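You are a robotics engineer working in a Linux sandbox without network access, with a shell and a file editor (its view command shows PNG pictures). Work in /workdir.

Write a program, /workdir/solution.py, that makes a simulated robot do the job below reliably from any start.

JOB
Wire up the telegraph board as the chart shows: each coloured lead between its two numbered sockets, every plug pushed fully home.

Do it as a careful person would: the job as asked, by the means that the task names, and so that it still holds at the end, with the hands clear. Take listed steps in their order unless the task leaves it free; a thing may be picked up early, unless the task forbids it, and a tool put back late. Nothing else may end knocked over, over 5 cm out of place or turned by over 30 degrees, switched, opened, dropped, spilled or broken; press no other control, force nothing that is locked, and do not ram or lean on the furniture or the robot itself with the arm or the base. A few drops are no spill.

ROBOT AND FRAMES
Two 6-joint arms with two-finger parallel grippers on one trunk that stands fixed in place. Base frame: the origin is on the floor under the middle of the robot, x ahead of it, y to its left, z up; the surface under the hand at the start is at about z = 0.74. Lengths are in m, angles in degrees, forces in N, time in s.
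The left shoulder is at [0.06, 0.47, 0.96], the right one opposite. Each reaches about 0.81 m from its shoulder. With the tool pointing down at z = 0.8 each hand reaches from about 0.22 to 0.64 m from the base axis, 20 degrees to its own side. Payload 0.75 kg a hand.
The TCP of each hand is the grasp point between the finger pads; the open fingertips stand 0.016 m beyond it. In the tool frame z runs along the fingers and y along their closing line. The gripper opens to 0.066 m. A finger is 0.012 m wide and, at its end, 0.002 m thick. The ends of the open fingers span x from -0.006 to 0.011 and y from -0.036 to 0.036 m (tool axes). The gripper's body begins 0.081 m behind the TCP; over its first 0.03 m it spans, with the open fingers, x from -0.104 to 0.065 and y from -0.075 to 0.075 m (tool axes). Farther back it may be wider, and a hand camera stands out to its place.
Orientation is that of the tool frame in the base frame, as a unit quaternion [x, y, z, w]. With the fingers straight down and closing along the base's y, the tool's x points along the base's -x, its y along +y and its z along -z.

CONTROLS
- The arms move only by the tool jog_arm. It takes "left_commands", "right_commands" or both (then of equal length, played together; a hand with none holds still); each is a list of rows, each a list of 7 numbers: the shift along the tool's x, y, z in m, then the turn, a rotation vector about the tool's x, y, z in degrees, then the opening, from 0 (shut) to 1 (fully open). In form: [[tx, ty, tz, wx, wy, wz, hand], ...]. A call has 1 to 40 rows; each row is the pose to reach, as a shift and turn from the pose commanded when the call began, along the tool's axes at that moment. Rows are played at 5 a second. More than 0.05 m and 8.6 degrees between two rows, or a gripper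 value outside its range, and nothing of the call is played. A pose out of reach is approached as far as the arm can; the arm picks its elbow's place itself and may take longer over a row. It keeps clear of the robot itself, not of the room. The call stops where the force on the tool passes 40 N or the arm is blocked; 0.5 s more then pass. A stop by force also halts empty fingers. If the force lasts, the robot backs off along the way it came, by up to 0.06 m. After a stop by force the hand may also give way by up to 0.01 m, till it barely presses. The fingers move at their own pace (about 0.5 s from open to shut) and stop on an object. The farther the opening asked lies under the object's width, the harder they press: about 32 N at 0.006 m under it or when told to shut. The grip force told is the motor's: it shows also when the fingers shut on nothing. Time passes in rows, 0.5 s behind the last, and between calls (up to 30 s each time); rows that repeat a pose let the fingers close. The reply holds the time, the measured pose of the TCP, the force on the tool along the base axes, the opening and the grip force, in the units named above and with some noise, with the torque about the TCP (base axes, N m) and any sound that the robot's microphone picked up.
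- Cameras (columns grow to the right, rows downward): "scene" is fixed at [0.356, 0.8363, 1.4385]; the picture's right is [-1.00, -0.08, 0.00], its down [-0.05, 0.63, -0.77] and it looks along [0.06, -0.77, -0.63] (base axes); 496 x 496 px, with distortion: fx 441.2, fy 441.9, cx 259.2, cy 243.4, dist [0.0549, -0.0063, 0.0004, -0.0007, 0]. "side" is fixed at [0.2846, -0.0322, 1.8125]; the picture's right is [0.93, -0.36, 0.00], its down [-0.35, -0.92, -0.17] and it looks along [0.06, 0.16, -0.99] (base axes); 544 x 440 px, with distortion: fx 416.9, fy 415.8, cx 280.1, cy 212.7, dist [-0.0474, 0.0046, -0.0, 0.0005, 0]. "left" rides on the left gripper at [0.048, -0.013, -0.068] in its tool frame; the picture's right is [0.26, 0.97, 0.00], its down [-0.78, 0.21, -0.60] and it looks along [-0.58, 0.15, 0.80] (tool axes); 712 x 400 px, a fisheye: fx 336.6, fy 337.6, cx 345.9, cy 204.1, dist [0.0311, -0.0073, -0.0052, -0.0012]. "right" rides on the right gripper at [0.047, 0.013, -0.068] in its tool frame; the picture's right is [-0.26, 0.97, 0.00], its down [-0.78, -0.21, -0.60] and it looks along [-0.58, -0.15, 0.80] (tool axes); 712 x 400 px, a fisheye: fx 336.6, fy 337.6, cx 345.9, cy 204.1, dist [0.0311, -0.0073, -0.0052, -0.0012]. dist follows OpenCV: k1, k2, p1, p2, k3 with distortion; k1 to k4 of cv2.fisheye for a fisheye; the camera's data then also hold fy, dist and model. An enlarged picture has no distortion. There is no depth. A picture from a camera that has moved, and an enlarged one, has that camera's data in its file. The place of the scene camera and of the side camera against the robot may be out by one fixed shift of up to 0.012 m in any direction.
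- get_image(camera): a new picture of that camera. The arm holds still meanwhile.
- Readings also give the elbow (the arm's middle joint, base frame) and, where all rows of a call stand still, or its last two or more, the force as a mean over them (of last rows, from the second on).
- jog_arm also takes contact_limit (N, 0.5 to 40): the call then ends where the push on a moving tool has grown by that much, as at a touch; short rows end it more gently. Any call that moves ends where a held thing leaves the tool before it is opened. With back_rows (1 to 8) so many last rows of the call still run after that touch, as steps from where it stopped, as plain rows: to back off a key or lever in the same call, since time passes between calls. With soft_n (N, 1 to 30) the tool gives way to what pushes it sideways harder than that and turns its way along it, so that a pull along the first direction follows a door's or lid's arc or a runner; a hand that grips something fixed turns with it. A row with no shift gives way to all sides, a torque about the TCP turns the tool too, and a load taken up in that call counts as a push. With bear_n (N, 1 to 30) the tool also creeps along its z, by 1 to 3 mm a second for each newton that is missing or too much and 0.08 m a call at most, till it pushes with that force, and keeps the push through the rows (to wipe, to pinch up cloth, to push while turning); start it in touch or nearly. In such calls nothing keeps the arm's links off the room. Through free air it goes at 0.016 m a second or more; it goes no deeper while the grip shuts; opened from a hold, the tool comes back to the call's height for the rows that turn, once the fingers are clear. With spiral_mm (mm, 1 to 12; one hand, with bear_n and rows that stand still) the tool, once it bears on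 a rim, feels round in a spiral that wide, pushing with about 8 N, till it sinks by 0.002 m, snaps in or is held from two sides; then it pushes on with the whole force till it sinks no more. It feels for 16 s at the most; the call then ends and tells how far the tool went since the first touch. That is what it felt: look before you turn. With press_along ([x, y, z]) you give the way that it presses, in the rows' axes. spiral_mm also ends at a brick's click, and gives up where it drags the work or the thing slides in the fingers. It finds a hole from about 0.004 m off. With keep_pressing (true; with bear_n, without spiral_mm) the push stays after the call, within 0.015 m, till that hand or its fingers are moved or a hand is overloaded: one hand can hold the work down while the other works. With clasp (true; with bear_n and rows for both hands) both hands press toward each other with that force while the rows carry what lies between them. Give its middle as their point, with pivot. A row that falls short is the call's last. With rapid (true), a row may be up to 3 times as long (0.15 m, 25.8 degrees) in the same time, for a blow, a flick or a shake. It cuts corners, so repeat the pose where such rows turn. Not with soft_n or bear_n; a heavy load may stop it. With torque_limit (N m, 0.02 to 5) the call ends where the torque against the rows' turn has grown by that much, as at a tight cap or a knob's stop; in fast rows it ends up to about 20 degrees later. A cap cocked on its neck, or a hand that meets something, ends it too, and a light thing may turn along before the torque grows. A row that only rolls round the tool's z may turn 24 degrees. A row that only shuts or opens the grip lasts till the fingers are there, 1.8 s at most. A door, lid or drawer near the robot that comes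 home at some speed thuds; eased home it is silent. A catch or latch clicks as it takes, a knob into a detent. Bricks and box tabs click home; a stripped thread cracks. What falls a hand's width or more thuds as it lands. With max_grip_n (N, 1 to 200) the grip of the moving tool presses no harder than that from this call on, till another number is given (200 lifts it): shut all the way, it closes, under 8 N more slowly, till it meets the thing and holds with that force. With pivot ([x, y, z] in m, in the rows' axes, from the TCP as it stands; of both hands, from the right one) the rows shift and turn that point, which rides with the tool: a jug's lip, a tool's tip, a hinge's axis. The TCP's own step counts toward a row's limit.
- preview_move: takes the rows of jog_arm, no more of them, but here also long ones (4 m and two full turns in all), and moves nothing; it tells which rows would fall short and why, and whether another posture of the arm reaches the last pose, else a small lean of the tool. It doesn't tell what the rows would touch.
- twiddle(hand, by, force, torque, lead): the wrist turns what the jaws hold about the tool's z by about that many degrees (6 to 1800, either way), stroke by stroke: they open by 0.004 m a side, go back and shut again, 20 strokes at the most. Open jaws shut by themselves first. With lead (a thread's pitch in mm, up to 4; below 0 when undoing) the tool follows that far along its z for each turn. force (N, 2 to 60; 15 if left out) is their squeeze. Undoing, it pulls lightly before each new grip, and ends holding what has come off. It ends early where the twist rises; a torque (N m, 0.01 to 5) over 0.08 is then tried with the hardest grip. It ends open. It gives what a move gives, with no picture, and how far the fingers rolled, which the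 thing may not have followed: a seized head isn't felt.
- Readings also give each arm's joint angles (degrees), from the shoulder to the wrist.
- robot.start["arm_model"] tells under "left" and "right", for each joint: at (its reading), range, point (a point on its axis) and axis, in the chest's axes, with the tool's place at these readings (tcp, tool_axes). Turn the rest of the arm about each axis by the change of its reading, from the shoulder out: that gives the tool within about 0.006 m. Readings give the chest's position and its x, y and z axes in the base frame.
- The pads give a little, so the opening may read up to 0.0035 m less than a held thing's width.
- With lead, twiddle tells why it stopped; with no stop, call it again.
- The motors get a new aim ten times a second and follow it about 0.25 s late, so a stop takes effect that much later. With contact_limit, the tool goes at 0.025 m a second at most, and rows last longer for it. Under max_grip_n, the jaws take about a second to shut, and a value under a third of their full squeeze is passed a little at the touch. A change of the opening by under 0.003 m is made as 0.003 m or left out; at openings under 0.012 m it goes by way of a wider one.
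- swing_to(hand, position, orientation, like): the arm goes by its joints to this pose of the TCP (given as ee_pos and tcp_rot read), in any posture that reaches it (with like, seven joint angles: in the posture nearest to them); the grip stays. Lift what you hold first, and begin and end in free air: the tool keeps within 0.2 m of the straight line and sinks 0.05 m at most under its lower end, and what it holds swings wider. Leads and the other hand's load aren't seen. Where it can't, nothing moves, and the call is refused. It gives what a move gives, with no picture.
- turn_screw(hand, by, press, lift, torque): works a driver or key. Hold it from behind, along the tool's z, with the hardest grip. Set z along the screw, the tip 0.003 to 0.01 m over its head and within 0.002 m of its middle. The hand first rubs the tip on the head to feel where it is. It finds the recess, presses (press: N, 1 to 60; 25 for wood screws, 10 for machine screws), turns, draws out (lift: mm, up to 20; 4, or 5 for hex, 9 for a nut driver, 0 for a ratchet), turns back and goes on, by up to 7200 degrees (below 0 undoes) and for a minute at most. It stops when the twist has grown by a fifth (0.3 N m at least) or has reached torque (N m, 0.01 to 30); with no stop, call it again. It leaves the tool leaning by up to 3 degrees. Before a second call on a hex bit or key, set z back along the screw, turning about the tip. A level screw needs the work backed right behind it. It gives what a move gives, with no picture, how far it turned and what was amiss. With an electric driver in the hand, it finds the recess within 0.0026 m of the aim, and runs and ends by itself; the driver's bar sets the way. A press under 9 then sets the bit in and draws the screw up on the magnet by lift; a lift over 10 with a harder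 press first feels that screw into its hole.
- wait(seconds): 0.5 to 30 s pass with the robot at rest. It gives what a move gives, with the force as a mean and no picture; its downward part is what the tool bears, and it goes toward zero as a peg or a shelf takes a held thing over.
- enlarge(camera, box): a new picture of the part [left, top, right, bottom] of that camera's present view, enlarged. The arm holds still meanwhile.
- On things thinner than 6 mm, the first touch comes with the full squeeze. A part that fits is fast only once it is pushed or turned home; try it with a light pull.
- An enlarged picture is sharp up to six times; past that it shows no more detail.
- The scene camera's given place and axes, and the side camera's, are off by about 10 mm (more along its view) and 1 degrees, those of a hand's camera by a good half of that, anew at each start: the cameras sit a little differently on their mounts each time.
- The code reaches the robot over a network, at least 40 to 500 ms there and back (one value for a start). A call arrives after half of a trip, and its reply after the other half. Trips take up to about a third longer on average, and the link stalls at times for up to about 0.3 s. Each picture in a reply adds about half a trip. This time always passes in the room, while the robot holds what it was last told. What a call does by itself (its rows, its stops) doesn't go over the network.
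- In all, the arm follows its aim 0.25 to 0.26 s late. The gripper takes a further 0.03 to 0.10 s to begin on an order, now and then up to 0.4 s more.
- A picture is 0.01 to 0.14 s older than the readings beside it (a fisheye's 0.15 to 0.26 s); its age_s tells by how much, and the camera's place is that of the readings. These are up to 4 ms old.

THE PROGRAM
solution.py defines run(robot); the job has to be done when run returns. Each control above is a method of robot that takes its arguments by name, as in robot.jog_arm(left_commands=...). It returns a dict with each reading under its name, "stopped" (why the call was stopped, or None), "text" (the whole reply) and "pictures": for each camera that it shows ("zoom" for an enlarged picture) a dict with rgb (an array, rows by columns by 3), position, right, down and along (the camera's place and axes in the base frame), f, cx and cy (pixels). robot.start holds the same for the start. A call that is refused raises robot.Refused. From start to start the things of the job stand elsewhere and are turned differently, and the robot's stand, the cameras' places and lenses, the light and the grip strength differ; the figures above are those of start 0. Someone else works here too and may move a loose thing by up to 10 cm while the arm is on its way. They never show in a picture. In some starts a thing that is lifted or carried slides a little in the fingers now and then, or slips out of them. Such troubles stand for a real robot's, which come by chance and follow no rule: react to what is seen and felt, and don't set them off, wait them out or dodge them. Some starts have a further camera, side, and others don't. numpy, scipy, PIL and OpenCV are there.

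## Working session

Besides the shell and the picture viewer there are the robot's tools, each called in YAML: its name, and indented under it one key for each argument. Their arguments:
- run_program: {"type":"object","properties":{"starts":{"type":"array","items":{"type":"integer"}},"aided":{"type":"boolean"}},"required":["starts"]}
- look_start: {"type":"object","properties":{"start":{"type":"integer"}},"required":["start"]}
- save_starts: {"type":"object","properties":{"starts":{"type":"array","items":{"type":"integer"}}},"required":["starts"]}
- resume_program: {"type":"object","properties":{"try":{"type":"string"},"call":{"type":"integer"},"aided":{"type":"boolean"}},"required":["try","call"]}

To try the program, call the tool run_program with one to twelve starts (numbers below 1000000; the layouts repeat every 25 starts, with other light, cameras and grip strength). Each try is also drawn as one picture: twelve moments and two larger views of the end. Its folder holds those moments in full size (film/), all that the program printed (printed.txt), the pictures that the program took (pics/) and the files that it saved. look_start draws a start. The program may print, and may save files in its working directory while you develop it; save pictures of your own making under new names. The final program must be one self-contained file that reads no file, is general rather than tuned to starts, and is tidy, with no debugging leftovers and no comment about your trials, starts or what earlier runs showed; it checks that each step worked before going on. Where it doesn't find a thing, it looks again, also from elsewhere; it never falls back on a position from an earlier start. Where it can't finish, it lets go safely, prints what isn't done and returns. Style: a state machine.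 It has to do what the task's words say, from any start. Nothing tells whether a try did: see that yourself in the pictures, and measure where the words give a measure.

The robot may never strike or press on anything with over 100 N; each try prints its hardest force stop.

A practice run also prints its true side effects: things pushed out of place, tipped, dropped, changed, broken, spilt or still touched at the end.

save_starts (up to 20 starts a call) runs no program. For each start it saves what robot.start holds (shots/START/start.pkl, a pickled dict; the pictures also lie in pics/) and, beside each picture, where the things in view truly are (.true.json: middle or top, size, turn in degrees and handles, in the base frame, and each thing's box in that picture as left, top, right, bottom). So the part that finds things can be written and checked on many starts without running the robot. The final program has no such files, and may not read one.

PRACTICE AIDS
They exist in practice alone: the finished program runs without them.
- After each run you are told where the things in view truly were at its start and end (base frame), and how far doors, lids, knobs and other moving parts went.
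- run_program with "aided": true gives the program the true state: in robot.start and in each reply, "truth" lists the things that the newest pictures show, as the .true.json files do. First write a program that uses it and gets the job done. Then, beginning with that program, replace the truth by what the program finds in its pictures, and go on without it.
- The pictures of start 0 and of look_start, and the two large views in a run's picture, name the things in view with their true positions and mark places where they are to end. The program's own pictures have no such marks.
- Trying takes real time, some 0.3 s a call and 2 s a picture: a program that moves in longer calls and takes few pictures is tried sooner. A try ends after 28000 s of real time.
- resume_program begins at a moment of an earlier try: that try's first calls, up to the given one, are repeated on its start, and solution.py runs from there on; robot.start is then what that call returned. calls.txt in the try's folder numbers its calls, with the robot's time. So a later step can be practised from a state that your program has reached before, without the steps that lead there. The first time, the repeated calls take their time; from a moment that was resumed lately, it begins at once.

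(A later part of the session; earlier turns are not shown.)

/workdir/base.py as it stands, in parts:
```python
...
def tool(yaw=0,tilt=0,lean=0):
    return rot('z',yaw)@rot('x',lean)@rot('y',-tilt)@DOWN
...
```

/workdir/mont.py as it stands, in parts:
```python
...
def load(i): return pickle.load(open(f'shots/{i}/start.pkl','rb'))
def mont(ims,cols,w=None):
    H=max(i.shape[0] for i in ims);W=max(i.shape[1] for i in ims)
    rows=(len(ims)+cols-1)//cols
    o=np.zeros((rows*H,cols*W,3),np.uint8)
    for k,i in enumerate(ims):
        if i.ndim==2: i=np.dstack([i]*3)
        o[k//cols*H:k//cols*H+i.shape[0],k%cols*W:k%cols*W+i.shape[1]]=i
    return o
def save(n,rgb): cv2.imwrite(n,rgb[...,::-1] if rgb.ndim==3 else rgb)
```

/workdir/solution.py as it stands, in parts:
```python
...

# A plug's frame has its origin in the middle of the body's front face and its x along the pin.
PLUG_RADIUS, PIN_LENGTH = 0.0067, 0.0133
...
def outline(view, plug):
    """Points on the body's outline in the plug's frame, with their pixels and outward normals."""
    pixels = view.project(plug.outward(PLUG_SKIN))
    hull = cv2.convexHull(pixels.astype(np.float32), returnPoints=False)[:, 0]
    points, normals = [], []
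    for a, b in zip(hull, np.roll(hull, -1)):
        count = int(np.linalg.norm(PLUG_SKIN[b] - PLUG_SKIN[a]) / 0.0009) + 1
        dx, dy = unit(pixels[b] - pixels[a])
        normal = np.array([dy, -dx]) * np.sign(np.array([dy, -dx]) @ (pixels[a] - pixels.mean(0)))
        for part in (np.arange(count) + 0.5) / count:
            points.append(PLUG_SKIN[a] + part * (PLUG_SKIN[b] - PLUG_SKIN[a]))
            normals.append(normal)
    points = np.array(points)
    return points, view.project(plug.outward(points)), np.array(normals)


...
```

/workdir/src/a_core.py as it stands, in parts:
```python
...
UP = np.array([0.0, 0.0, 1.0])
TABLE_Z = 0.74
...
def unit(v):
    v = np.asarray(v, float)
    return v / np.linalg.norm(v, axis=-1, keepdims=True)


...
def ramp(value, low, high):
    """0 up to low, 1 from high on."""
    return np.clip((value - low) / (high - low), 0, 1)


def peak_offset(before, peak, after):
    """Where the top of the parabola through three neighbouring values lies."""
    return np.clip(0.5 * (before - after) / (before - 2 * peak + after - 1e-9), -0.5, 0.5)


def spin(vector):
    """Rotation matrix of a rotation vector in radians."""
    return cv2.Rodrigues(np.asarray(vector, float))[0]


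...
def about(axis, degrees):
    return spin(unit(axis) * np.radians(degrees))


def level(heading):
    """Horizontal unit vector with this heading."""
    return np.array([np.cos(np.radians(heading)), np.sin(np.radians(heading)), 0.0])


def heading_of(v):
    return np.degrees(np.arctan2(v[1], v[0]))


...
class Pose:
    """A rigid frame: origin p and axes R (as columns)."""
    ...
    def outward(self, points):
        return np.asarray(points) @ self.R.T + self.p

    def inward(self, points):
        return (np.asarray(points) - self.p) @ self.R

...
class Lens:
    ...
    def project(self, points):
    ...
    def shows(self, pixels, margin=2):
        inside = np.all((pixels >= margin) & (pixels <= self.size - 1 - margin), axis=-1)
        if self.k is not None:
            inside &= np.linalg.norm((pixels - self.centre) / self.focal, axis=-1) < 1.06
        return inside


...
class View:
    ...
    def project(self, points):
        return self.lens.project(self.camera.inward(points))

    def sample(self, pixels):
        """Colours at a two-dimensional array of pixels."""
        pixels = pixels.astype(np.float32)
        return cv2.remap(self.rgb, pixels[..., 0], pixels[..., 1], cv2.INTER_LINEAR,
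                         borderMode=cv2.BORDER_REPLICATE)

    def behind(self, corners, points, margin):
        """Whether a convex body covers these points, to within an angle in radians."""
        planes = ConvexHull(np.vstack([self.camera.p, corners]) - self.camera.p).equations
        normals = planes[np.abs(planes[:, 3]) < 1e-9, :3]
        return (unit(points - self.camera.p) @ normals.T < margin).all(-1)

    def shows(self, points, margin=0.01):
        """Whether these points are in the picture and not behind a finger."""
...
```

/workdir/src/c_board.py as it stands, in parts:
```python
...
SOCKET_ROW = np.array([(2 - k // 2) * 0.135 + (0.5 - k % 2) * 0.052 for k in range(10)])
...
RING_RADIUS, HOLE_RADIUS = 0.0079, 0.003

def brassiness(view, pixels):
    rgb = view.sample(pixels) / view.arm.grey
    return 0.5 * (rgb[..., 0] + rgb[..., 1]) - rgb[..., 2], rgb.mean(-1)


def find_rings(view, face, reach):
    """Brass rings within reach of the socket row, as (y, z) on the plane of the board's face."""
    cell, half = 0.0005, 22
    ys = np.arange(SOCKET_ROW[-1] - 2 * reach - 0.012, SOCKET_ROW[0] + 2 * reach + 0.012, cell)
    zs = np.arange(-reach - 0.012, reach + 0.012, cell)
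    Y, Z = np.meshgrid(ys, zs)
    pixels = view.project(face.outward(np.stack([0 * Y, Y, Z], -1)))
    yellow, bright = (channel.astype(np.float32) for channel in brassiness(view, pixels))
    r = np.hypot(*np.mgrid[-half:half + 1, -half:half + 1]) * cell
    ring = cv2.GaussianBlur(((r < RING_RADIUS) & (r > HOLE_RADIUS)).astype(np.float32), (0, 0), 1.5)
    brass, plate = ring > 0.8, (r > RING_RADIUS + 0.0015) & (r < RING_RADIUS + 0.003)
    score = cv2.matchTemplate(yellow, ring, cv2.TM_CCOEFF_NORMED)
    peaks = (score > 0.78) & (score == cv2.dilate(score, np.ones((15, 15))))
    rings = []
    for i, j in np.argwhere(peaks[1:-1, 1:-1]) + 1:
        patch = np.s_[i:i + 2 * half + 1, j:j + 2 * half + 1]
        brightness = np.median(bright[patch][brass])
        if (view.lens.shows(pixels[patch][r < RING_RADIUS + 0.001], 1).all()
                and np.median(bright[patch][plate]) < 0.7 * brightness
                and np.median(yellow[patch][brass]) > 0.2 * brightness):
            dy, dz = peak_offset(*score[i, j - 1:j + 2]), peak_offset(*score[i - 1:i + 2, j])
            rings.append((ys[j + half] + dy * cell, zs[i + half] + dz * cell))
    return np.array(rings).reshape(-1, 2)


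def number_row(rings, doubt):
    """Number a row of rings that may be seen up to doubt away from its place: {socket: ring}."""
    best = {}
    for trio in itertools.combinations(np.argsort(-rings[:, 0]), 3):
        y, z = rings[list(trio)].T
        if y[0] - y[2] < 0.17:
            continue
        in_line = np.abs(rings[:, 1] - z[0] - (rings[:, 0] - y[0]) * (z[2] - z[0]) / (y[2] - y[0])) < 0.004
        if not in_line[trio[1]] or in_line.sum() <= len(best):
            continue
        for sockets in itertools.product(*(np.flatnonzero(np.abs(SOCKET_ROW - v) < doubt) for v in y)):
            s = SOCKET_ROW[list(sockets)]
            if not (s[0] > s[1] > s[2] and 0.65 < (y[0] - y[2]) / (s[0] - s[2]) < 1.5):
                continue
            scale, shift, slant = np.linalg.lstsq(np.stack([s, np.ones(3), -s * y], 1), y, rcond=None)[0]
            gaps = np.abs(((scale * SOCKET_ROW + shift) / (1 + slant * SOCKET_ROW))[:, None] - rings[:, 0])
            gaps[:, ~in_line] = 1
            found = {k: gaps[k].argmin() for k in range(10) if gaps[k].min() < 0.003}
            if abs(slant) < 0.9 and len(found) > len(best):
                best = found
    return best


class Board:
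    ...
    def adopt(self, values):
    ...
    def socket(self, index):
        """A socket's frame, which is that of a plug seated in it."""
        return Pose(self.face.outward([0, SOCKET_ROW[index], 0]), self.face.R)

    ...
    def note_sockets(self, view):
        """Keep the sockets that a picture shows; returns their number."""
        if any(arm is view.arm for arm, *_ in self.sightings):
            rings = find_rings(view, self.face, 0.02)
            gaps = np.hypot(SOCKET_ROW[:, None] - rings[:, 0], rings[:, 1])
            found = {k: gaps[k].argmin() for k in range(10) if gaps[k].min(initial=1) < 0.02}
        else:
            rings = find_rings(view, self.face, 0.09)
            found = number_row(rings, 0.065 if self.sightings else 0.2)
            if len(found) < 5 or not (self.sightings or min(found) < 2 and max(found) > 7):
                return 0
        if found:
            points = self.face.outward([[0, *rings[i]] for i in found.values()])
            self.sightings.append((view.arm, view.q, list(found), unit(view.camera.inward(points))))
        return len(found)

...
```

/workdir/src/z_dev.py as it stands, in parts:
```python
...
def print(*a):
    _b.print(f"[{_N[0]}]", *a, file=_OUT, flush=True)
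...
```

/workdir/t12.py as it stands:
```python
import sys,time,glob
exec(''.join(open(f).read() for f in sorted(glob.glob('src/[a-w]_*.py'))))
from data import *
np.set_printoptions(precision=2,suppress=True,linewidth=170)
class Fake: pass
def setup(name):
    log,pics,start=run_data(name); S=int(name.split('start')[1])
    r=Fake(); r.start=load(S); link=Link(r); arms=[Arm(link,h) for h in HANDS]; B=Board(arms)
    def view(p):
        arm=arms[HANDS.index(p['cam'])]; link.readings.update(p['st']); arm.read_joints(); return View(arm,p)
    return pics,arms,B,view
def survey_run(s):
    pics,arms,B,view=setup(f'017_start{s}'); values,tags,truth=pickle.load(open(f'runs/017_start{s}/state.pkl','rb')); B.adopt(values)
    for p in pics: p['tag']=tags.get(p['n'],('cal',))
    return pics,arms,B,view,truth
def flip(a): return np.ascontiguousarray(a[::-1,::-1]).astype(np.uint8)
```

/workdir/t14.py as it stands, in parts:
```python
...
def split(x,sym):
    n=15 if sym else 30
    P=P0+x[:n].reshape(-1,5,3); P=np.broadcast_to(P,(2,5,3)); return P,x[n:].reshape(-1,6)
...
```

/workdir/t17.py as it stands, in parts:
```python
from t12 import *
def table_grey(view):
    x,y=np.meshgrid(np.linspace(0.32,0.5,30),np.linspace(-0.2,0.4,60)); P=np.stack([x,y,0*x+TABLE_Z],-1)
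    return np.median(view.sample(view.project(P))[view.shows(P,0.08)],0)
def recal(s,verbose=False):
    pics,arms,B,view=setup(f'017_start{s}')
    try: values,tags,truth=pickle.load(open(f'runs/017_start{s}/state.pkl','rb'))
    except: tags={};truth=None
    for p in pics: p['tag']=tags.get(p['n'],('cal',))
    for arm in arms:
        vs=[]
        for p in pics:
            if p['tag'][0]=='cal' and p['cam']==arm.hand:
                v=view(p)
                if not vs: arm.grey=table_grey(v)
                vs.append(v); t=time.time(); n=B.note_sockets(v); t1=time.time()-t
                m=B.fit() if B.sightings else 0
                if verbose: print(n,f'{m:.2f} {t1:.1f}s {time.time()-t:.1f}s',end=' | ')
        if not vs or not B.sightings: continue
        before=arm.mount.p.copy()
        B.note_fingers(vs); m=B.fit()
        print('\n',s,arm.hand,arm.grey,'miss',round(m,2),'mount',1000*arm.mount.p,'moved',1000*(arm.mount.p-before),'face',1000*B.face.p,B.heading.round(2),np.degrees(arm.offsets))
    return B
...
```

View /workdir/v/s.png

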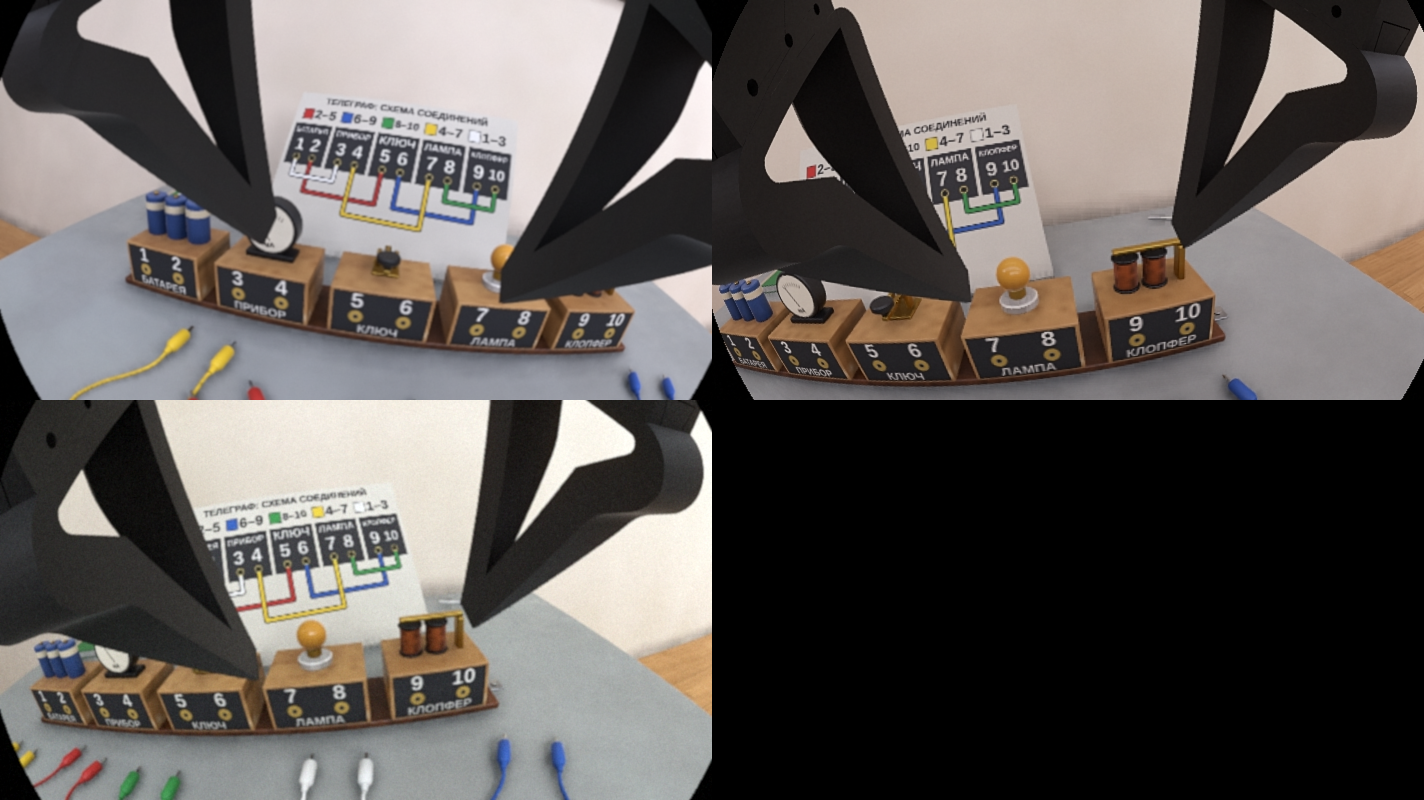

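```bash
cd /workdir && python3 - <<'E'
s=open('src/c_board.py').read()
i=s.index('def find_rings'); j=s.index('def number_row')
s=s[:i]+'''def find_rings(view, face, reach, sizes=(1.0,)):
    """Brass rings within reach of the socket row, as (y, z) on the plane of the board's face."""
    cell, half = 0.0005, int(22 * max(sizes))
    ys = np.arange(SOCKET_ROW[-1] - 2 * reach - 0.012, SOCKET_ROW[0] + 2 * reach + 0.012, cell)
    zs = np.arange(-reach - 0.012, reach + 0.012, cell)
    Y, Z = np.meshgrid(ys, zs)
    pixels = view.project(face.outward(np.stack([0 * Y, Y, Z], -1)))
    yellow, bright = (channel.astype(np.float32) for channel in brassiness(view, pixels))
    radii = [np.hypot(*np.mgrid[-half:half + 1, -half:half + 1]) * cell / size for size in sizes]
    shapes = [cv2.GaussianBlur(((r < RING_RADIUS) & (r > HOLE_RADIUS)).astype(np.float32), (0, 0), 1.5) for r in radii]
    scores = np.array([cv2.matchTemplate(yellow, shape, cv2.TM_CCOEFF_NORMED) for shape in shapes])
    score = scores.max(0)
    peaks = (score > 0.78) & (score == cv2.dilate(score, np.ones((15, 15))))
    rings = []
    for i, j in np.argwhere(peaks[1:-1, 1:-1]) + 1:
        patch, k = np.s_[i:i + 2 * half + 1, j:j + 2 * half + 1], scores[:, i, j].argmax()
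        brass, plate = shapes[k] > 0.8, np.abs(radii[k] - RING_RADIUS - 0.0022) < 0.0008
        brightness = np.median(bright[patch][brass])
        if (view.lens.shows(pixels[patch][radii[k] < RING_RADIUS + 0.001], 1).all()
                and np.median(bright[patch][plate]) < 0.7 * brightness
                and np.median(yellow[patch][brass]) > 0.2 * brightness):
            dy, dz = peak_offset(*score[i, j - 1:j + 2]), peak_offset(*score[i - 1:i + 2, j])
            rings.append((ys[j + half] + dy * cell, zs[i + half] + dz * cell))
    return np.array(rings).reshape(-1, 2)


'''+s[j:]
s=s.replace("rings = find_rings(view, self.face, 0.09)","rings = find_rings(view, self.face, 0.11, (0.8, 1.0, 1.25))")
s=s.replace('''def brassiness(view, pixels):''','''def table_grey(view):
    """The table's colour in a picture that shows some of it."""
    x, y = np.meshgrid(np.linspace(0.28, 0.6, 60), np.linspace(-0.4, 0.6, 120))
    points = np.stack([x, y, 0 * x + TABLE_Z], -1)
    rgb = view.sample(view.project(points))[view.shows(points, 0.08)]
    rgb = rgb[(rgb.min(1) > 0.72 * rgb.max(1)) & (rgb.max(1) > 75)]
    return np.median(rgb, 0) if len(rgb) > 100 else view.arm.grey


def brassiness(view, pixels):''')
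open('src/c_board.py','w').write(s)
s=open('t17.py').read()
i=s.index('def table_grey'); j=s.index('def recal')
open('t17.py','w').write(s[:i]+s[j:])
E
cat > src/d_plug.py <<'E'


# ---------------------------------------------------------------- plugs

# A plug's frame has its origin in the middle of the body's front face and its x along the pin.
PLUG_RADIUS, PIN_LENGTH, CORD_LENGTH = 0.0067, 0.0133, 0.33
PLUG_PROFILE = [(0.0, 0.005), (-0.0024, PLUG_RADIUS), (-0.0268, PLUG_RADIUS), (-0.0308, 0.0043)]
PLUG_MIDDLE, PIN_TIP, PLUG_TAIL = (np.array([x, 0.0, 0.0]) for x in (-0.015, PIN_LENGTH, -0.039))
PLUG_SKIN = np.array([(s, r * np.cos(a), r * np.sin(a)) for s, r in PLUG_PROFILE
                      for a in np.linspace(0, 2 * np.pi, 64, endpoint=False)])
PLUG_HULL = np.vstack([PLUG_SKIN[::4], PIN_TIP, PLUG_TAIL])
TINTS = {"red": (0.66, 0.18, 0.16), "yellow": (0.51, 0.40, 0.09), "green": (0.20, 0.55, 0.25),
         "blue": (0.19, 0.28, 0.53), "white": (0.35, 0.33, 0.32)}


def tint_of(ratio):
    return (ratio + 0.04) / (ratio.sum(-1, keepdims=True) + 0.12) - 1 / 3


def likeness(ratio, colour):
    """From 0 to 1, how much colours, given relative to a neutral grey, look like a lead's."""
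    tint = tint_of(ratio)
    strength = np.linalg.norm(tint, axis=-1)
    if colour == "white":
        return ramp(strength, 0.09, 0.06) * ramp(ratio.mean(-1), 0.45, 0.7)
    own = np.array(TINTS[colour]) - 1 / 3
    along = tint @ unit(own)
    return ramp(along / np.linalg.norm(own), 0.2, 0.6) * ramp(along / (strength + 1e-6), 0.88, 0.95)


def outline(view, plug):
    """Points on the body's outline in the plug's frame, with their pixels and outward normals."""
    pixels = view.project(plug.outward(PLUG_SKIN))
    hull = cv2.convexHull(pixels.astype(np.float32), returnPoints=False)[:, 0]
    points, normals = [], []
    for a, b in zip(hull, np.roll(hull, -1)):
        count = int(np.linalg.norm(PLUG_SKIN[b] - PLUG_SKIN[a]) / 0.0009) + 1
        dx, dy = unit(pixels[b] - pixels[a])
        normal = np.array([dy, -dx]) * np.sign(np.array([dy, -dx]) @ (pixels[a] - pixels.mean(0)))
        for part in (np.arange(count) + 0.5) / count:
            points.append(PLUG_SKIN[a] + part * (PLUG_SKIN[b] - PLUG_SKIN[a]))
            normals.append(normal)
    points = np.array(points)
    return points, view.project(plug.outward(points)), np.array(normals)


Edges = namedtuple("Edges", "points normals pixels strength usable")


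def find_edges(view, plug, colour, reach):
    """For each point of a plug's outline, the best edge within reach of it."""
    points, pixels, normals = outline(view, plug)
    middle = plug.outward(PLUG_MIDDLE)
    aside = unit(np.cross(middle - view.camera.p, view.camera.R[:, 0]))
    scale = np.linalg.norm(view.project(middle + 0.001 * aside) - view.project(middle)) / 0.001
    pitch = max(0.5, 0.00008 * scale)
    count = int(max(reach * scale / pitch, 3))
    steps = np.arange(-count - 6, count + 7) * pitch
    tangents = 2 * pitch * normals[:, ::-1] * [1, -1]
    lines = pixels[:, None] + steps[None, :, None] * normals[:, None]
    colours = np.mean([view.sample(lines + k * tangents[:, None]) for k in (-1, 0, 1)], 0)
    like = likeness(colours / view.arm.grey, colour)
    contrast = np.linalg.norm(colours[:, 8:-4] - colours[:, 4:-8], axis=-1)
    if colour == "white":
        worth = np.minimum(contrast, 12 + 0.15 * contrast) * like[:, :-12]
    else:
        worth = np.minimum(contrast, 25 + 0.15 * contrast) * like[:, :-12] * (1 - 0.9 * like[:, 12:])
    worth[:, 1:-1] *= (contrast[:, 1:-1] >= contrast[:, :-2]) & (contrast[:, 1:-1] > contrast[:, 2:])
    best = 1 + (worth * (1 - 0.3 * np.linspace(-1, 1, worth.shape[1]) ** 2))[:, 1:-1].argmax(1)
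    rows = np.arange(len(best))
    offset = steps[best + 6] + pitch * peak_offset(*(contrast[rows, best + k] for k in (-1, 0, 1)))
    usable = view.shows(plug.outward(points), 0.006)
    strength = ramp(worth[rows, best], 3, 15) * usable
    return Edges(points, normals / scale, pixels + offset[:, None] * normals, strength, usable)


def fit_plug(view, plug, colour, prior):
    """Fit a plug to its outline in a view. Returns it, and the share of the outline that agrees."""
    def changed(v):
        turn = spin([0, *v[3:]])
        return plug @ Pose(v[:3] + PLUG_MIDDLE - turn @ PLUG_MIDDLE, turn)

    def gaps(pose):
        return ((view.project(pose.outward(edges.points)) - edges.pixels) * edges.normals).sum(1)

    def misses(v):
        return np.r_[weights * gaps(changed(v)) / 0.0005, prior(changed(v)), v / [0.01, 0.01, 0.01, 0.5, 0.5]]

    for reach in (0.004, 0.003, 0.002, 0.001, 0.0006):
        edges = find_edges(view, plug, colour, reach)
        weights, v = edges.strength, np.zeros(5)
        for _ in range(3):
            v = least_squares(misses, v, x_scale=[0.001, 0.001, 0.001, 0.05, 0.05], max_nfev=3).x
            weights = edges.strength / (1 + (gaps(changed(v)) / (0.2 * reach)) ** 2) ** 0.75
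        plug = changed(v)
    agree = (np.abs(gaps(plug)) < 0.0004) & (edges.strength > 0.2)
    return plug, agree.sum() / max(edges.usable.sum(), 0.4 * len(agree))


# ---------------------------------------------------------------- the table

def plug_templates(cell, half):
    """For each heading, weights that score a lying plug's body, its free rim and its cord's end."""
    u, v = np.mgrid[-half:half + 1, -half:half + 1] * cell
    templates = {}
    for heading in range(-180, 180, 10):
        c, s, _ = level(heading)
        along, aside = u * c + v * s + PLUG_MIDDLE[0], np.abs(v * c - u * s)

        def zone(back, front, width):
            return (along > back) & (along < front) & (aside < width)

        rim = zone(-0.042, 0.012, 0.013) & ~zone(-0.035, 0.005, 0.009) & ~zone(-1, -0.03, 0.005)
        zones = zone(-0.029, -0.002, 0.0048), rim, zone(-0.045, -0.033, 0.002), zone(0.004, 0.016, 0.002)
        templates[heading] = sum(weight * z / z.sum() for weight, z in zip((1, -0.6, 0.3, -0.3), zones))
    return templates


class Table:
    """What the hand cameras have seen of the table in front of the board."""

    CELL, HALF = 0.001, 34
    CORNER, SIZE = np.array([0.2, -0.45, 0.0]), (420, 1100)

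    def __init__(self, board):
        self.board = board
        self.templates = plug_templates(self.CELL, self.HALF)
        self.clutter = np.full(self.SIZE, 0.2, np.float32)
        self.last_seen = {colour: [] for colour in TINTS}

    def cells(self, points):
        return np.moveaxis((points - self.CORNER)[..., :2] / self.CELL, -1, 0)

    def clutter_at(self, points):
        return ndimage.map_coordinates(self.clutter, self.cells(points), order=1, cval=1.0)

    def overhead(self, view, window, height, seated):
        """A window of the table as from above: its points, their colours and which of them are seen."""
        i, j = np.mgrid[window]
        points = self.CORNER + np.stack([i * self.CELL, j * self.CELL, 0 * i + self.board.table + height], -1)
        seen = view.shows(points, 0.02) & (self.board.face.inward(points)[..., 0] < -0.006)
        for index in seated:
            seen &= ~view.behind(self.board.socket(index).outward(PLUG_HULL), points, 0.02)
        rgb = view.sample(view.project(points))
        if seen.sum() < 500:
            return points, np.ones_like(rgb), np.zeros_like(seen)
        grey = np.median(rgb[seen], 0)
        filled = np.where(seen[..., None], rgb, grey).astype(np.uint8)
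        background = cv2.resize(cv2.medianBlur(filled[::3, ::3].copy(), 17), seen.shape[::-1])
        return points, rgb / np.maximum(background, 1), seen

    def survey(self, view, around, radius, colours, seated):
        """Note the clutter around a point, and return the loose plugs there: {colour: [pose]}."""
        view.arm.grey = table_grey(view)
        middle = self.cells(around)
        window = tuple(slice(max(0, int(m - radius / self.CELL)), min(size, int(m + radius / self.CELL)))
                       for m, size in zip(middle, self.SIZE))
        _, ratio, seen = self.overhead(view, window, 0.002, seated)
        busy = np.maximum(ramp(np.linalg.norm(tint_of(ratio), axis=-1), 0.04, 0.09), ramp(ratio.mean(-1), 1.1, 1.2))
        self.clutter[window][seen] = busy[seen]
        points, ratio, seen = self.overhead(view, window, PLUG_RADIUS, seated)
        found = {}
        for colour in colours:
            like = likeness(ratio, colour) * seen
            if colour == "white":
                like *= ramp(ratio.mean(-1), 1.02, 1.15)
            plugs = [self.refine(view, guess, colour) for guess in self.candidates(points, like)]
            found[colour] = [plug for plug in plugs if plug]
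            elsewhere = [p for p in self.last_seen[colour]
                         if np.linalg.norm(p - around) > 0.6 * radius or not view.shows(p, 0.1)]
            places = [plug.outward(PLUG_MIDDLE) for plug in found[colour]]
            self.last_seen[colour] = places + [p for p in elsewhere if all(np.linalg.norm(p - q) > 0.02 for q in places)]
        return found

    def candidates(self, points, like):
        """Rough poses of the plugs in a map of likeness."""
        like = like.astype(np.float32)
        thick = cv2.blur(like, (7, 7)) > 0.72
        if not thick.any():
            return []
        i, j = np.nonzero(thick)
        part = np.s_[max(i.min() - self.HALF, 0):i.max() + self.HALF, max(j.min() - self.HALF, 0):j.max() + self.HALF]
        scores = np.array([cv2.filter2D(like[part], -1, template, borderType=cv2.BORDER_CONSTANT)
                           for template in self.templates.values()])
        score, poses = scores.max(0) * thick[part], []
        while score.max() > 0.62 and len(poses) < 4:
            cell = np.unravel_index(score.argmax(), score.shape)
            R = about(UP, list(self.templates)[scores[:, cell[0], cell[1]].argmax()])
            poses.append(Pose(points[part][cell] - R @ PLUG_MIDDLE, R))
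            score[(np.abs(poses[-1].inward(points[part]) - PLUG_MIDDLE)[..., :2] < [0.028, 0.009]).all(-1)] = 0
        return poses

    def refine(self, view, guess, colour):
        """A lying plug's exact pose, or None if the picture does not bear the guess out."""
        def lying(plug):
            return [(plug.outward(PLUG_MIDDLE)[2] - self.board.table - PLUG_RADIUS) / 0.001, plug.R[2, 0] / 0.015]

        plug, agreement = fit_plug(view, guess, colour, lying)
        whole = view.shows(plug.outward(np.linspace(PLUG_TAIL, 0.3 * PIN_TIP, 6))).all()
        self.debug = agreement, whole
        return plug if whole and agreement > 0.5 else None
E
python3 t17.py | grep -A1 -E '^ [367] ' | cut -c1-200
cat > t19.py <<'E'
from t17 import *
CAL=pickle.load(open('v/cal.pkl','rb'))
def each(starts,kinds):
    for s in starts:
        pics,arms,B,view,truth=survey_run(s); B.adopt(CAL[s][0]); T=Table(B)
        for a,g in zip(arms,CAL[s][1]): a.grey=g
        for p in pics:
            if p['tag'][0] in kinds: yield s,p,view(p),B,T,truth
if __name__=='__main__':
  stats={}
  for s,p,v,B,T,truth in each((0,2,3,5,8,9),sys.argv[1].split(',')):
    kind=p['tag'][0]
    around=np.array([0.43,p['tag'][1],0.746]) if kind=='survey' else np.array(p['tag'][1]['centre'])
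    rad={'survey':0.2,'look':0.14}.get(kind,0.06)
    log=[]; ref=Table.refine
    def refine(view,guess,colour):
        r=ref(T,view,guess,colour); log.append((colour,guess,r,T.debug)); return r
    T.refine=refine
    t=time.time(); found=T.survey(v,around,rad,list(TINTS),[]); dt=time.time()-t
    line=f'{s} {p["n"]} {kind} {dt:.1f}s:'
    hit=set()
    for colour,guess,r,(ag,whole) in log:
        pose=r or guess; c=pose.outward([-0.013,0,0])
        k=min(range(len(truth)),key=lambda k:np.linalg.norm(truth[k]['centre']-c)); t=truth[k]
        d=1000*(c-t['centre']); dh=(heading_of(pose.R[:,0])-t['yaw']-90+180)%360-180
        good=colour in t['name'] and np.linalg.norm(d)<20 and abs(dh)<20
        if r: hit.add(k); stats.setdefault(colour,[]).append((ag,abs(dh),np.degrees(pose.R[2,0]),1000*(c[2]-B.table-PLUG_RADIUS)))
        if (r and not good) or (not r and whole): line+=f' [{"FALSE" if r else "rej"} {colour} ag {ag:.2f} d {d.round()} dh {dh:.0f}]'
    for k,t in enumerate(truth):
        c=np.array(t['centre']); ax=level(t['yaw']+90)
        if k not in hit and np.abs(c-around).max()<rad-0.03 and v.shows(np.array([c+0.02*ax,c,c-0.03*ax]),0.06).all(): line+=f' [MISS {t["name"]} {c}]'
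    if '[' in line: print(line)
  for c,v in stats.items(): v=np.array(v); print(c,len(v),'agree',np.percentile(v[:,0],[0,10,50]),'dh',np.percentile(v[:,1],[50,90,100]),'pitch',np.percentile(v[:,2],[0,50,100]),'dz',np.percentile(v[:,3],[0,50,100]))
  print(dt)
E
python3 t19.py survey,look; python3 t19.py lookzoom,pre
```

```text
 3 left [151.04 153.62 162.81] miss 0.24 mount [ 43.52  -5.29 -65.67] moved [ 0.45 -0.65  0.93] face [548.74 110.4  770.71] 1.07 [ 0.01  0.35  0.54 -2.97 -2.14 -3.49]
10 0.21 0.3s 1.4s | 4 0.20 0.0s 1.1s | 4 0.23 0.0s 1.1s | 3 0.28 0.0s 1.1s | 2 0.29 0.0s 1.3s | 2 0.31 0.0s 1.4s | 1 0.30 0.0s 1.4s | 8 0.30 0.0s 1.7s | 4 0.32 0.0s 1.7s | 
 3 right [140.   142.48 147.44] miss 0.3 mount [ 47.43  12.81 -62.84] moved [ 0.06  0.14 -1.01] face [536.85  94.17 772.22] -0.82 [-1.37  0.27 -0.    1.74  3.67 -0.04]
10 0.16 0.3s 0.4s | 7 0.16 0.0s 0.2s | 4 0.16 0.0s 0.3s | 2 0.24 0.0s 0.3s | 4 0.38 0.0s 0.3s | 5 0.37 0.0s 0.4s | 4 0.47 0.0s 0.4s | 7 0.93 0.0s 0.5s | 6 0.81 0.0s 0.7s | 
--
 6 right [148.35 152.95 152.89] miss 0.24 mount [ 49.19  13.84 -70.97] moved [-3.43  0.05  4.93] face [541.6  146.6  776.72] 0.15 [-0.03  0.13  0.47 -2.73  0.38 -1.06]
0 0.00 0.3s 0.3s | 0 0.00 0.3s 0.3s | 10 0.14 0.4s 0.5s | 7 0.14 0.0s 0.2s | 4 0.16 0.0s 0.3s | 3 0.24 0.0s 0.3s | 3 0.32 0.0s 0.4s | 5 0.34 0.0s 0.5s | 5 0.37 0.0s 0.5s | 6 0.49 0.0s 0.6s | 6 0.46 0.
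0 24 survey 1.1s: [rej white ag 0.29 d [-133.  -39.    2.] dh -102] [rej white ag 0.24 d [-124.  -44.    2.] dh -82]
0 26 survey 1.4s: [rej white ag 0.26 d [-133. -164.    2.] dh -102] [rej white ag 0.34 d [-126. -174.    2.] dh -82]
0 66 survey 1.3s: [rej white ag 0.32 d [-84. -45.   2.] dh -109] [rej white ag 0.34 d [-89. 120.   1.] dh -93]
0 68 survey 1.2s: [rej white ag 0.18 d [-102.  -53.    2.] dh 71]
0 73 look 0.8s: [rej white ag 0.26 d [-101.   38.    2.] dh -37]
0 80 look 1.0s: [rej white ag 0.32 d [-71. -33.   1.] dh -88] [rej white ag 0.32 d [-59. -48.   2.] dh 81]
2 24 survey 1.0s: [rej white ag 0.30 d [-210.  -94.   -2.] dh 44]
2 26 survey 1.0s: [rej white ag 0.37 d [-229. -194.   -1.] dh 23] [rej white ag 0.24 d [-228. -179.   -1.] dh 33] [rej white ag 0.25 d [-223. -208.   -1.] dh -107] [rej white ag 0.47 d [-255. -214.   -1.] dh -157]
2 33 look 0.7s: [rej blue ag 0.24 d [-112.   -7.   -2.] dh 164]
2 74 look 0.5s: [rej white ag 0.23 d [ -8. -24.  -1.] dh -152]
3 24 survey 1.2s: [rej white ag 0.20 d [-214.   -9.   -4.] dh -89] [rej white ag 0.29 d [-206.  -25.   -4.] dh -69]
3 26 survey 1.0s: [rej white ag 0.37 d [-210. -169.   -4.] dh -69] [rej white ag 0.20 d [-222. -157.   -4.] dh -99]
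3 29 look 0.7s: [rej white ag 0.32 d [-64. -12.  -4.] dh -83]
3 80 look 0.9s: [rej white ag 0.19 d [-80.  23.  -5.] dh -78]
5 22 survey 1.3s: [rej white ag 0.30 d [-29.  14.  -3.] dh -174]
5 24 survey 1.0s: [rej white ag 0.16 d [-226.  -67.   -3.] dh -127] [rej white ag 0.41 d [-219.  -79.   -3.] dh -107] [rej white ag 0.28 d [-217. -112.   -3.] dh -107]
5 26 survey 0.8s: [rej white ag 0.22 d [-229. -193.   -3.] dh -127] [rej white ag 0.42 d [-218. -219.   -3.] dh -107]
5 29 look 0.6s: [rej white ag 0.32 d [-27.  15.  -3.] dh 176]
5 63 survey 1.2s: [rej white ag 0.31 d [-200.   97.   -3.] dh -114] [rej white ag 0.20 d [-210.  107.   -3.] dh 106] [rej white ag 0.31 d [-17.  -2.  -3.] dh -2]
5 65 survey 1.1s: [rej white ag 0.40 d [-199.  -42.   -3.] dh -114]
5 67 survey 1.4s: [rej white ag 0.33 d [-166.   47.   -3.] dh 108] [rej white ag 0.27 d [-112.   50.   -4.] dh -180]
5 70 look 0.9s: [rej white ag 0.12 d [-37. -18.  -3.] dh 66] [rej white ag 0.22 d [-51. -21.  -4.] dh 66]
5 74 look 0.8s: [rej white ag 0.36 d [-30. -39.  -4.] dh -44] [rej white ag 0.26 d [-50. -13.  -4.] dh 136]
8 22 survey 1.1s: [rej red ag 0.13 d [-98. -22.  -3.] dh 18]
8 26 survey 0.9s: [rej white ag 0.32 d [-170. -168.   -2.] dh -126] [rej white ag 0.34 d [-180. -167.   -2.] dh -146]
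8 29 look 0.6s: [MISS green plug [0.44 0.   0.75]]
8 65 survey 1.0s: [rej white ag 0.45 d [-11. -13.  -3.] dh -2]
8 67 survey 0.9s: [rej white ag 0.38 d [ -3. -17.  -3.] dh -2]
8 70 look 0.9s: [rej white ag 0.37 d [-36. -15.  -3.] dh 168] [rej white ag 0.30 d [  0. -19.  -3.] dh -2] [MISS green plug [0.44 0.   0.75]]
9 24 survey 1.2s: [rej white ag 0.09 d [-128.  -92.   -3.] dh -112] [rej white ag 0.32 d [-119.  -97.   -3.] dh -92]
9 26 survey 0.9s: [rej white ag 0.30 d [-156. -161.   -3.] dh 53] [rej white ag 0.29 d [-150. -183.   -3.] dh -67]
9 29 look 0.6s: [rej white ag 0.26 d [-131.   39.   -3.] dh -112] [rej white ag 0.31 d [-120.   33.   -3.] dh -82]
9 36 look 0.8s: [rej white ag 0.38 d [-131.  -10.   -3.] dh -122]
9 68 survey 1.0s: [rej white ag 0.29 d [-86. -13.  -3.] dh 105] [rej white ag 0.26 d [-81. -81.  -3.] dh -65]
9 82 look 0.8s: [rej white ag 0.26 d [-74.   6.  -4.] dh -63] [rej white ag 0.36 d [-63.   7.  -4.] dh -13]
green 36 agree [0.59 0.68 0.77] dh [0.47 1.14 1.37] pitch [-0.12  0.02  0.08] dz [-0.83 -0.06  0.52]
blue 31 agree [0.59 0.7  0.77] dh [0.36 0.95 1.31] pitch [-0.08 -0.01  0.07] dz [-1.03 -0.3  -0.11]
white 48 agree [0.69 0.83 0.88] dh [0.58 1.11 1.63] pitch [-0.15 -0.02  0.17] dz [-0.62  0.04  0.69]
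yellow 22 agree [0.52 0.64 0.77] dh [0.45 0.99 1.3 ] pitch [-0.15 -0.01  0.14] dz [-0.66 -0.35  0.18]
red 28 agree [0.52 0.66 0.76] dh [0.37 0.94 1.37] pitch [-0.27 -0.04  0.16] dz [-0.86 -0.39 -0.07]
0.8116376399993896
0 76 pre 0.7s: [rej green ag 0.25 d [-27.  12.   2.] dh 173] [rej white ag 0.05 d [ -0. -31.   2.] dh 3] [rej white ag 0.18 d [ -3. -18.   2.] dh 143] [rej white ag 0.23 d [ 26. -17.   2.] dh 23]
0 81 lookzoom 0.5s: [rej white ag 0.29 d [-27.  31.   2.] dh -146]
0 83 pre 0.6s: [rej white ag 0.09 d [  6. -33.   2.] dh -6] [rej white ag 0.22 d [  4. -20.   2.] dh 144]
2 36 pre 0.3s: [FALSE white ag 0.95 d [-7. -2.  0.] dh -179] [rej white ag 0.39 d [15.  7. -1.] dh -5]
2 71 lookzoom 0.5s: [rej white ag 0.28 d [-35. -25.  -1.] dh 91]
2 77 pre 0.6s: [rej white ag 0.25 d [ 26. -10.  -1.] dh 48] [rej white ag 0.29 d [ 36. -18.  -1.] dh 8]
3 76 pre 0.2s: [FALSE white ag 0.91 d [-13.  -3.  -4.] dh 179]
3 83 pre 0.2s: [MISS green plug [0.42 0.1  0.75]]
5 36 pre 0.6s: [rej white ag 0.15 d [ 21. -13.  -3.] dh 13]
8 71 lookzoom 0.6s: [rej white ag 0.39 d [-13.  37.  -2.] dh 40] [FALSE white ag 0.51 d [12. 23. -3.] dh -59]
9 30 lookzoom 0.3s: [rej white ag 0.38 d [ 1.  8. -3.] dh 134]
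9 39 pre 0.2s: [rej white ag 0.46 d [-24.  -9.  -3.] dh -176]
9 78 pre 0.2s: [FALSE white ag 0.93 d [-4.  1. -1.] dh -179]
white 24 agree [0.51 0.86 0.9 ] dh [  0.39 142.6  179.43] pitch [-0.19  0.04  0.23] dz [-0.04  0.55  1.36]
green 7 agree [0.77 0.8  0.85] dh [0.77 1.12 1.29] pitch [-0.11  0.03  0.11] dz [-0.7  -0.31  0.1 ]
red 1 agree [0.85 0.85 0.85] dh [0.09 0.09 0.09] pitch [0.02 0.02 0.02] dz [-0.42 -0.42 -0.42]
blue 3 agree [0.83 0.83 0.83] dh [0.27 0.37 0.39] pitch [0.08 0.1  0.26] dz [-0.16  0.06  0.96]
yellow 3 agree [0.83 0.83 0.85] dh [0.35 0.53 0.58] pitch [0.06 0.09 0.16] dz [-0.    0.37  1.18]
0.23591399192810059
```

```bash
cd /workdir && cat > t20.py <<'E'
from t19 import *
ims=[]
for s,p,v,B,T,truth in each((8,),('look',)):
    if p['n'] in(29,70):
        around=np.array([0.44,0,0.746]); m=T.cells(around); w=tuple(slice(int(a-50),int(a+50)) for a in m)
        pts,ratio,seen=T.overhead(v,w,PLUG_RADIUS,[])
        like=likeness(ratio,'green')*seen
        print([ (g.outward(PLUG_MIDDLE),heading_of(g.R[:,0]),T.refine(v,g,'green'),T.debug) for g in T.candidates(pts,like)])
        for im in (np.clip(ratio*140,0,255),like*255,seen*255.): ims.append(cv2.resize(flip(im),None,fx=3,fy=3))
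save('v/s.png',mont(ims,3))
E
python3 t20.py
```

```text
[(array([0.44, 0.  , 0.74]), np.float64(-29.999999999999996), None, (np.float64(0.7714285714285715), np.False_))]
[(array([0.44, 0.  , 0.74]), np.float64(-29.999999999999996), None, (np.float64(0.8214285714285714), np.False_))]
```

View /workdir/v/s.png

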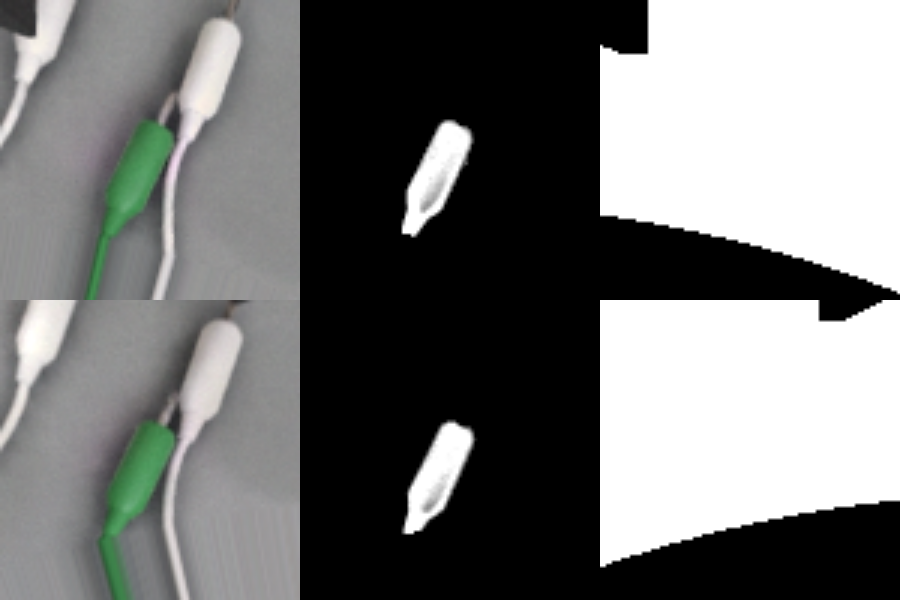

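```bash
cd /workdir && python3 - <<'E'
s=open('src/d_plug.py').read()
s=s.replace('''            plugs = [self.refine(view, guess, colour) for guess in self.candidates(points, like)]
            found[colour] = [plug for plug in plugs if plug]
            elsewhere = [p for p in self.last_seen[colour]
                         if np.linalg.norm(p - around) > 0.6 * radius or not view.shows(p, 0.1)]
            places = [plug.outward(PLUG_MIDDLE) for plug in found[colour]]
            self.last_seen[colour] = places + [p for p in elsewhere if all(np.linalg.norm(p - q) > 0.02 for q in places)]
        return found
''','''            plugs = list(filter(None, (self.refine(view, guess, colour) for guess in self.candidates(points, like))))
            found[colour] = [plug for plug in plugs
                             if view.shows(plug.outward(np.linspace(1.15 * PLUG_TAIL, PIN_TIP, 7))).all()]
            places = [plug.outward(PLUG_MIDDLE) for plug in plugs]
            self.last_seen[colour] = places + [
                old for old in self.last_seen[colour]
                if (np.abs(old - around).max() > radius - 0.03 or not view.shows(old, 0.1))
                and all(np.linalg.norm(old - place) > 0.02 for place in places)]
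        return found
''')
s=s.replace('''        whole = view.shows(plug.outward(np.linspace(PLUG_TAIL, 0.3 * PIN_TIP, 6))).all()
        self.debug = agreement, whole
        return plug if whole and agreement > 0.5 else None
''','''        return plug if agreement > (0.6 if colour == "white" else 0.42) else None
''')
open('src/d_plug.py','w').write(s)
E
cat > src/e_chart.py <<'E'


# ---------------------------------------------------------------- the chart

def dark_blocks(dark):
    """The corners of each block-shaped patch: top left, top right, bottom right, bottom left."""
    blocks = []
    for contour in cv2.findContours(dark, cv2.RETR_EXTERNAL, cv2.CHAIN_APPROX_NONE)[0]:
        hull = cv2.convexHull(contour)[:, 0]
        corners = hull[(hull @ [[-1, 1, 1, -1], [-1, -1, 1, 1]]).argmax(0)].astype(np.float32)
        area = cv2.contourArea(hull)
        if 1200 < area < 12000 and min(cv2.contourArea(contour), cv2.contourArea(corners)) > 0.6 * area:
            blocks.append(corners)
    return sorted(blocks, key=lambda corners: corners[:, 0].mean())


def read_chart(view, plane):
    """The colour of the line that leaves each of the chart's ten terminals, or None if unsure.

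    The chart draws the five units as dark blocks in a row, with two lines going down from each.
    """
    z, y = np.mgrid[0.16:-0.16:-0.001, 0.4:-0.4:-0.001]
    points = plane.outward(np.stack([0 * y, y, z], -1))
    rgb, seen = view.sample(view.project(points)), view.shows(points)
    if seen.sum() < 20000:
        return None
    dark = seen & (rgb.max(-1) < 0.5 * np.percentile(rgb.max(-1)[seen], 75))
    blocks = dark_blocks(cv2.morphologyEx(dark.astype(np.uint8), cv2.MORPH_OPEN, np.ones((3, 3))))
    square = np.float32([(0, 0), (1, 0), (1, 1), (0, 1)])
    for row in itertools.combinations(blocks, 5):
        steps = np.diff([corners[2:].mean(0) for corners in row], axis=0)
        if np.linalg.norm(np.diff(steps, axis=0), axis=1).max() > 0.15 * np.linalg.norm(steps, axis=1).mean():
            continue
        colours = []
        for corners in row:
            warp = cv2.getPerspectiveTransform(square, corners)
            below = cv2.warpPerspective(rgb, warp @ [[0.01, 0, 0], [0, 0.01, 1.04], [0, 0, 1]], (100, 7),
                                        flags=cv2.INTER_LINEAR | cv2.WARP_INVERSE_MAP).mean(0)
            paper = np.median(np.vstack([below[:12], below[44:56], below[88:]]), 0)
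            for part in below[12:44], below[56:88]:
                widths = {colour: likeness(part / paper, colour).sum() for colour in TINTS if colour != "white"}
                colours.append(max(widths, key=widths.get) if max(widths.values()) > 3 else "white")
        if all(colours.count(colour) == 2 for colour in TINTS):
            return colours
    return None
E
cat > t21.py <<'E'
from t19 import *
for s,p,v,B,T,truth in each((0,2,3,5,8,9),('chart','cal')):
    plane=Pose(B.face.outward([0.26,0,0.11]),B.face.R)
    if v.shows(plane.p,-1) and v.tool.p[2]>0.955: print(s,p['n'],p['cam'],p['tag'],read_chart(v,plane))
E
python3 t21.py
```

```text
0 4 right ('cal',) None
0 44 left ('cal',) None
0 62 left ('chart', 0) ['white', 'red', 'white', 'yellow', 'red', 'blue', 'yellow', 'green', 'blue', 'green']
0 64 left ('chart', 1) None
2 4 right ('cal',) None
2 41 left ('cal',) ['white', 'red', 'white', 'yellow', 'red', 'blue', 'yellow', 'green', 'blue', 'green']
2 59 left ('chart', 0) None
2 61 left ('chart', 1) None
3 4 right ('cal',) None
3 44 left ('cal',) ['white', 'red', 'white', 'yellow', 'red', 'blue', 'yellow', 'green', 'blue', 'green']
3 62 left ('chart', 0) None
3 64 left ('chart', 1) None
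5 4 right ('cal',) None
5 41 left ('cal',) ['white', 'red', 'white', 'yellow', 'red', 'blue', 'yellow', 'green', 'blue', 'green']
5 59 left ('chart', 0) ['white', 'red', 'white', 'yellow', 'red', 'blue', 'yellow', 'green', 'blue', 'green']
5 61 left ('chart', 1) None
8 4 right ('cal',) None
8 41 left ('cal',) None
8 59 left ('chart', 0) ['white', 'red', 'white', 'yellow', 'red', 'blue', 'yellow', 'green', 'blue', 'green']
8 61 left ('chart', 1) None
9 4 right ('cal',) None
9 44 left ('cal',) ['white', 'red', 'white', 'yellow', 'red', 'blue', 'yellow', 'green', 'blue', 'green']
9 46 left ('cal',) None
9 64 left ('chart', 0) None
9 66 left ('chart', 1) None
```

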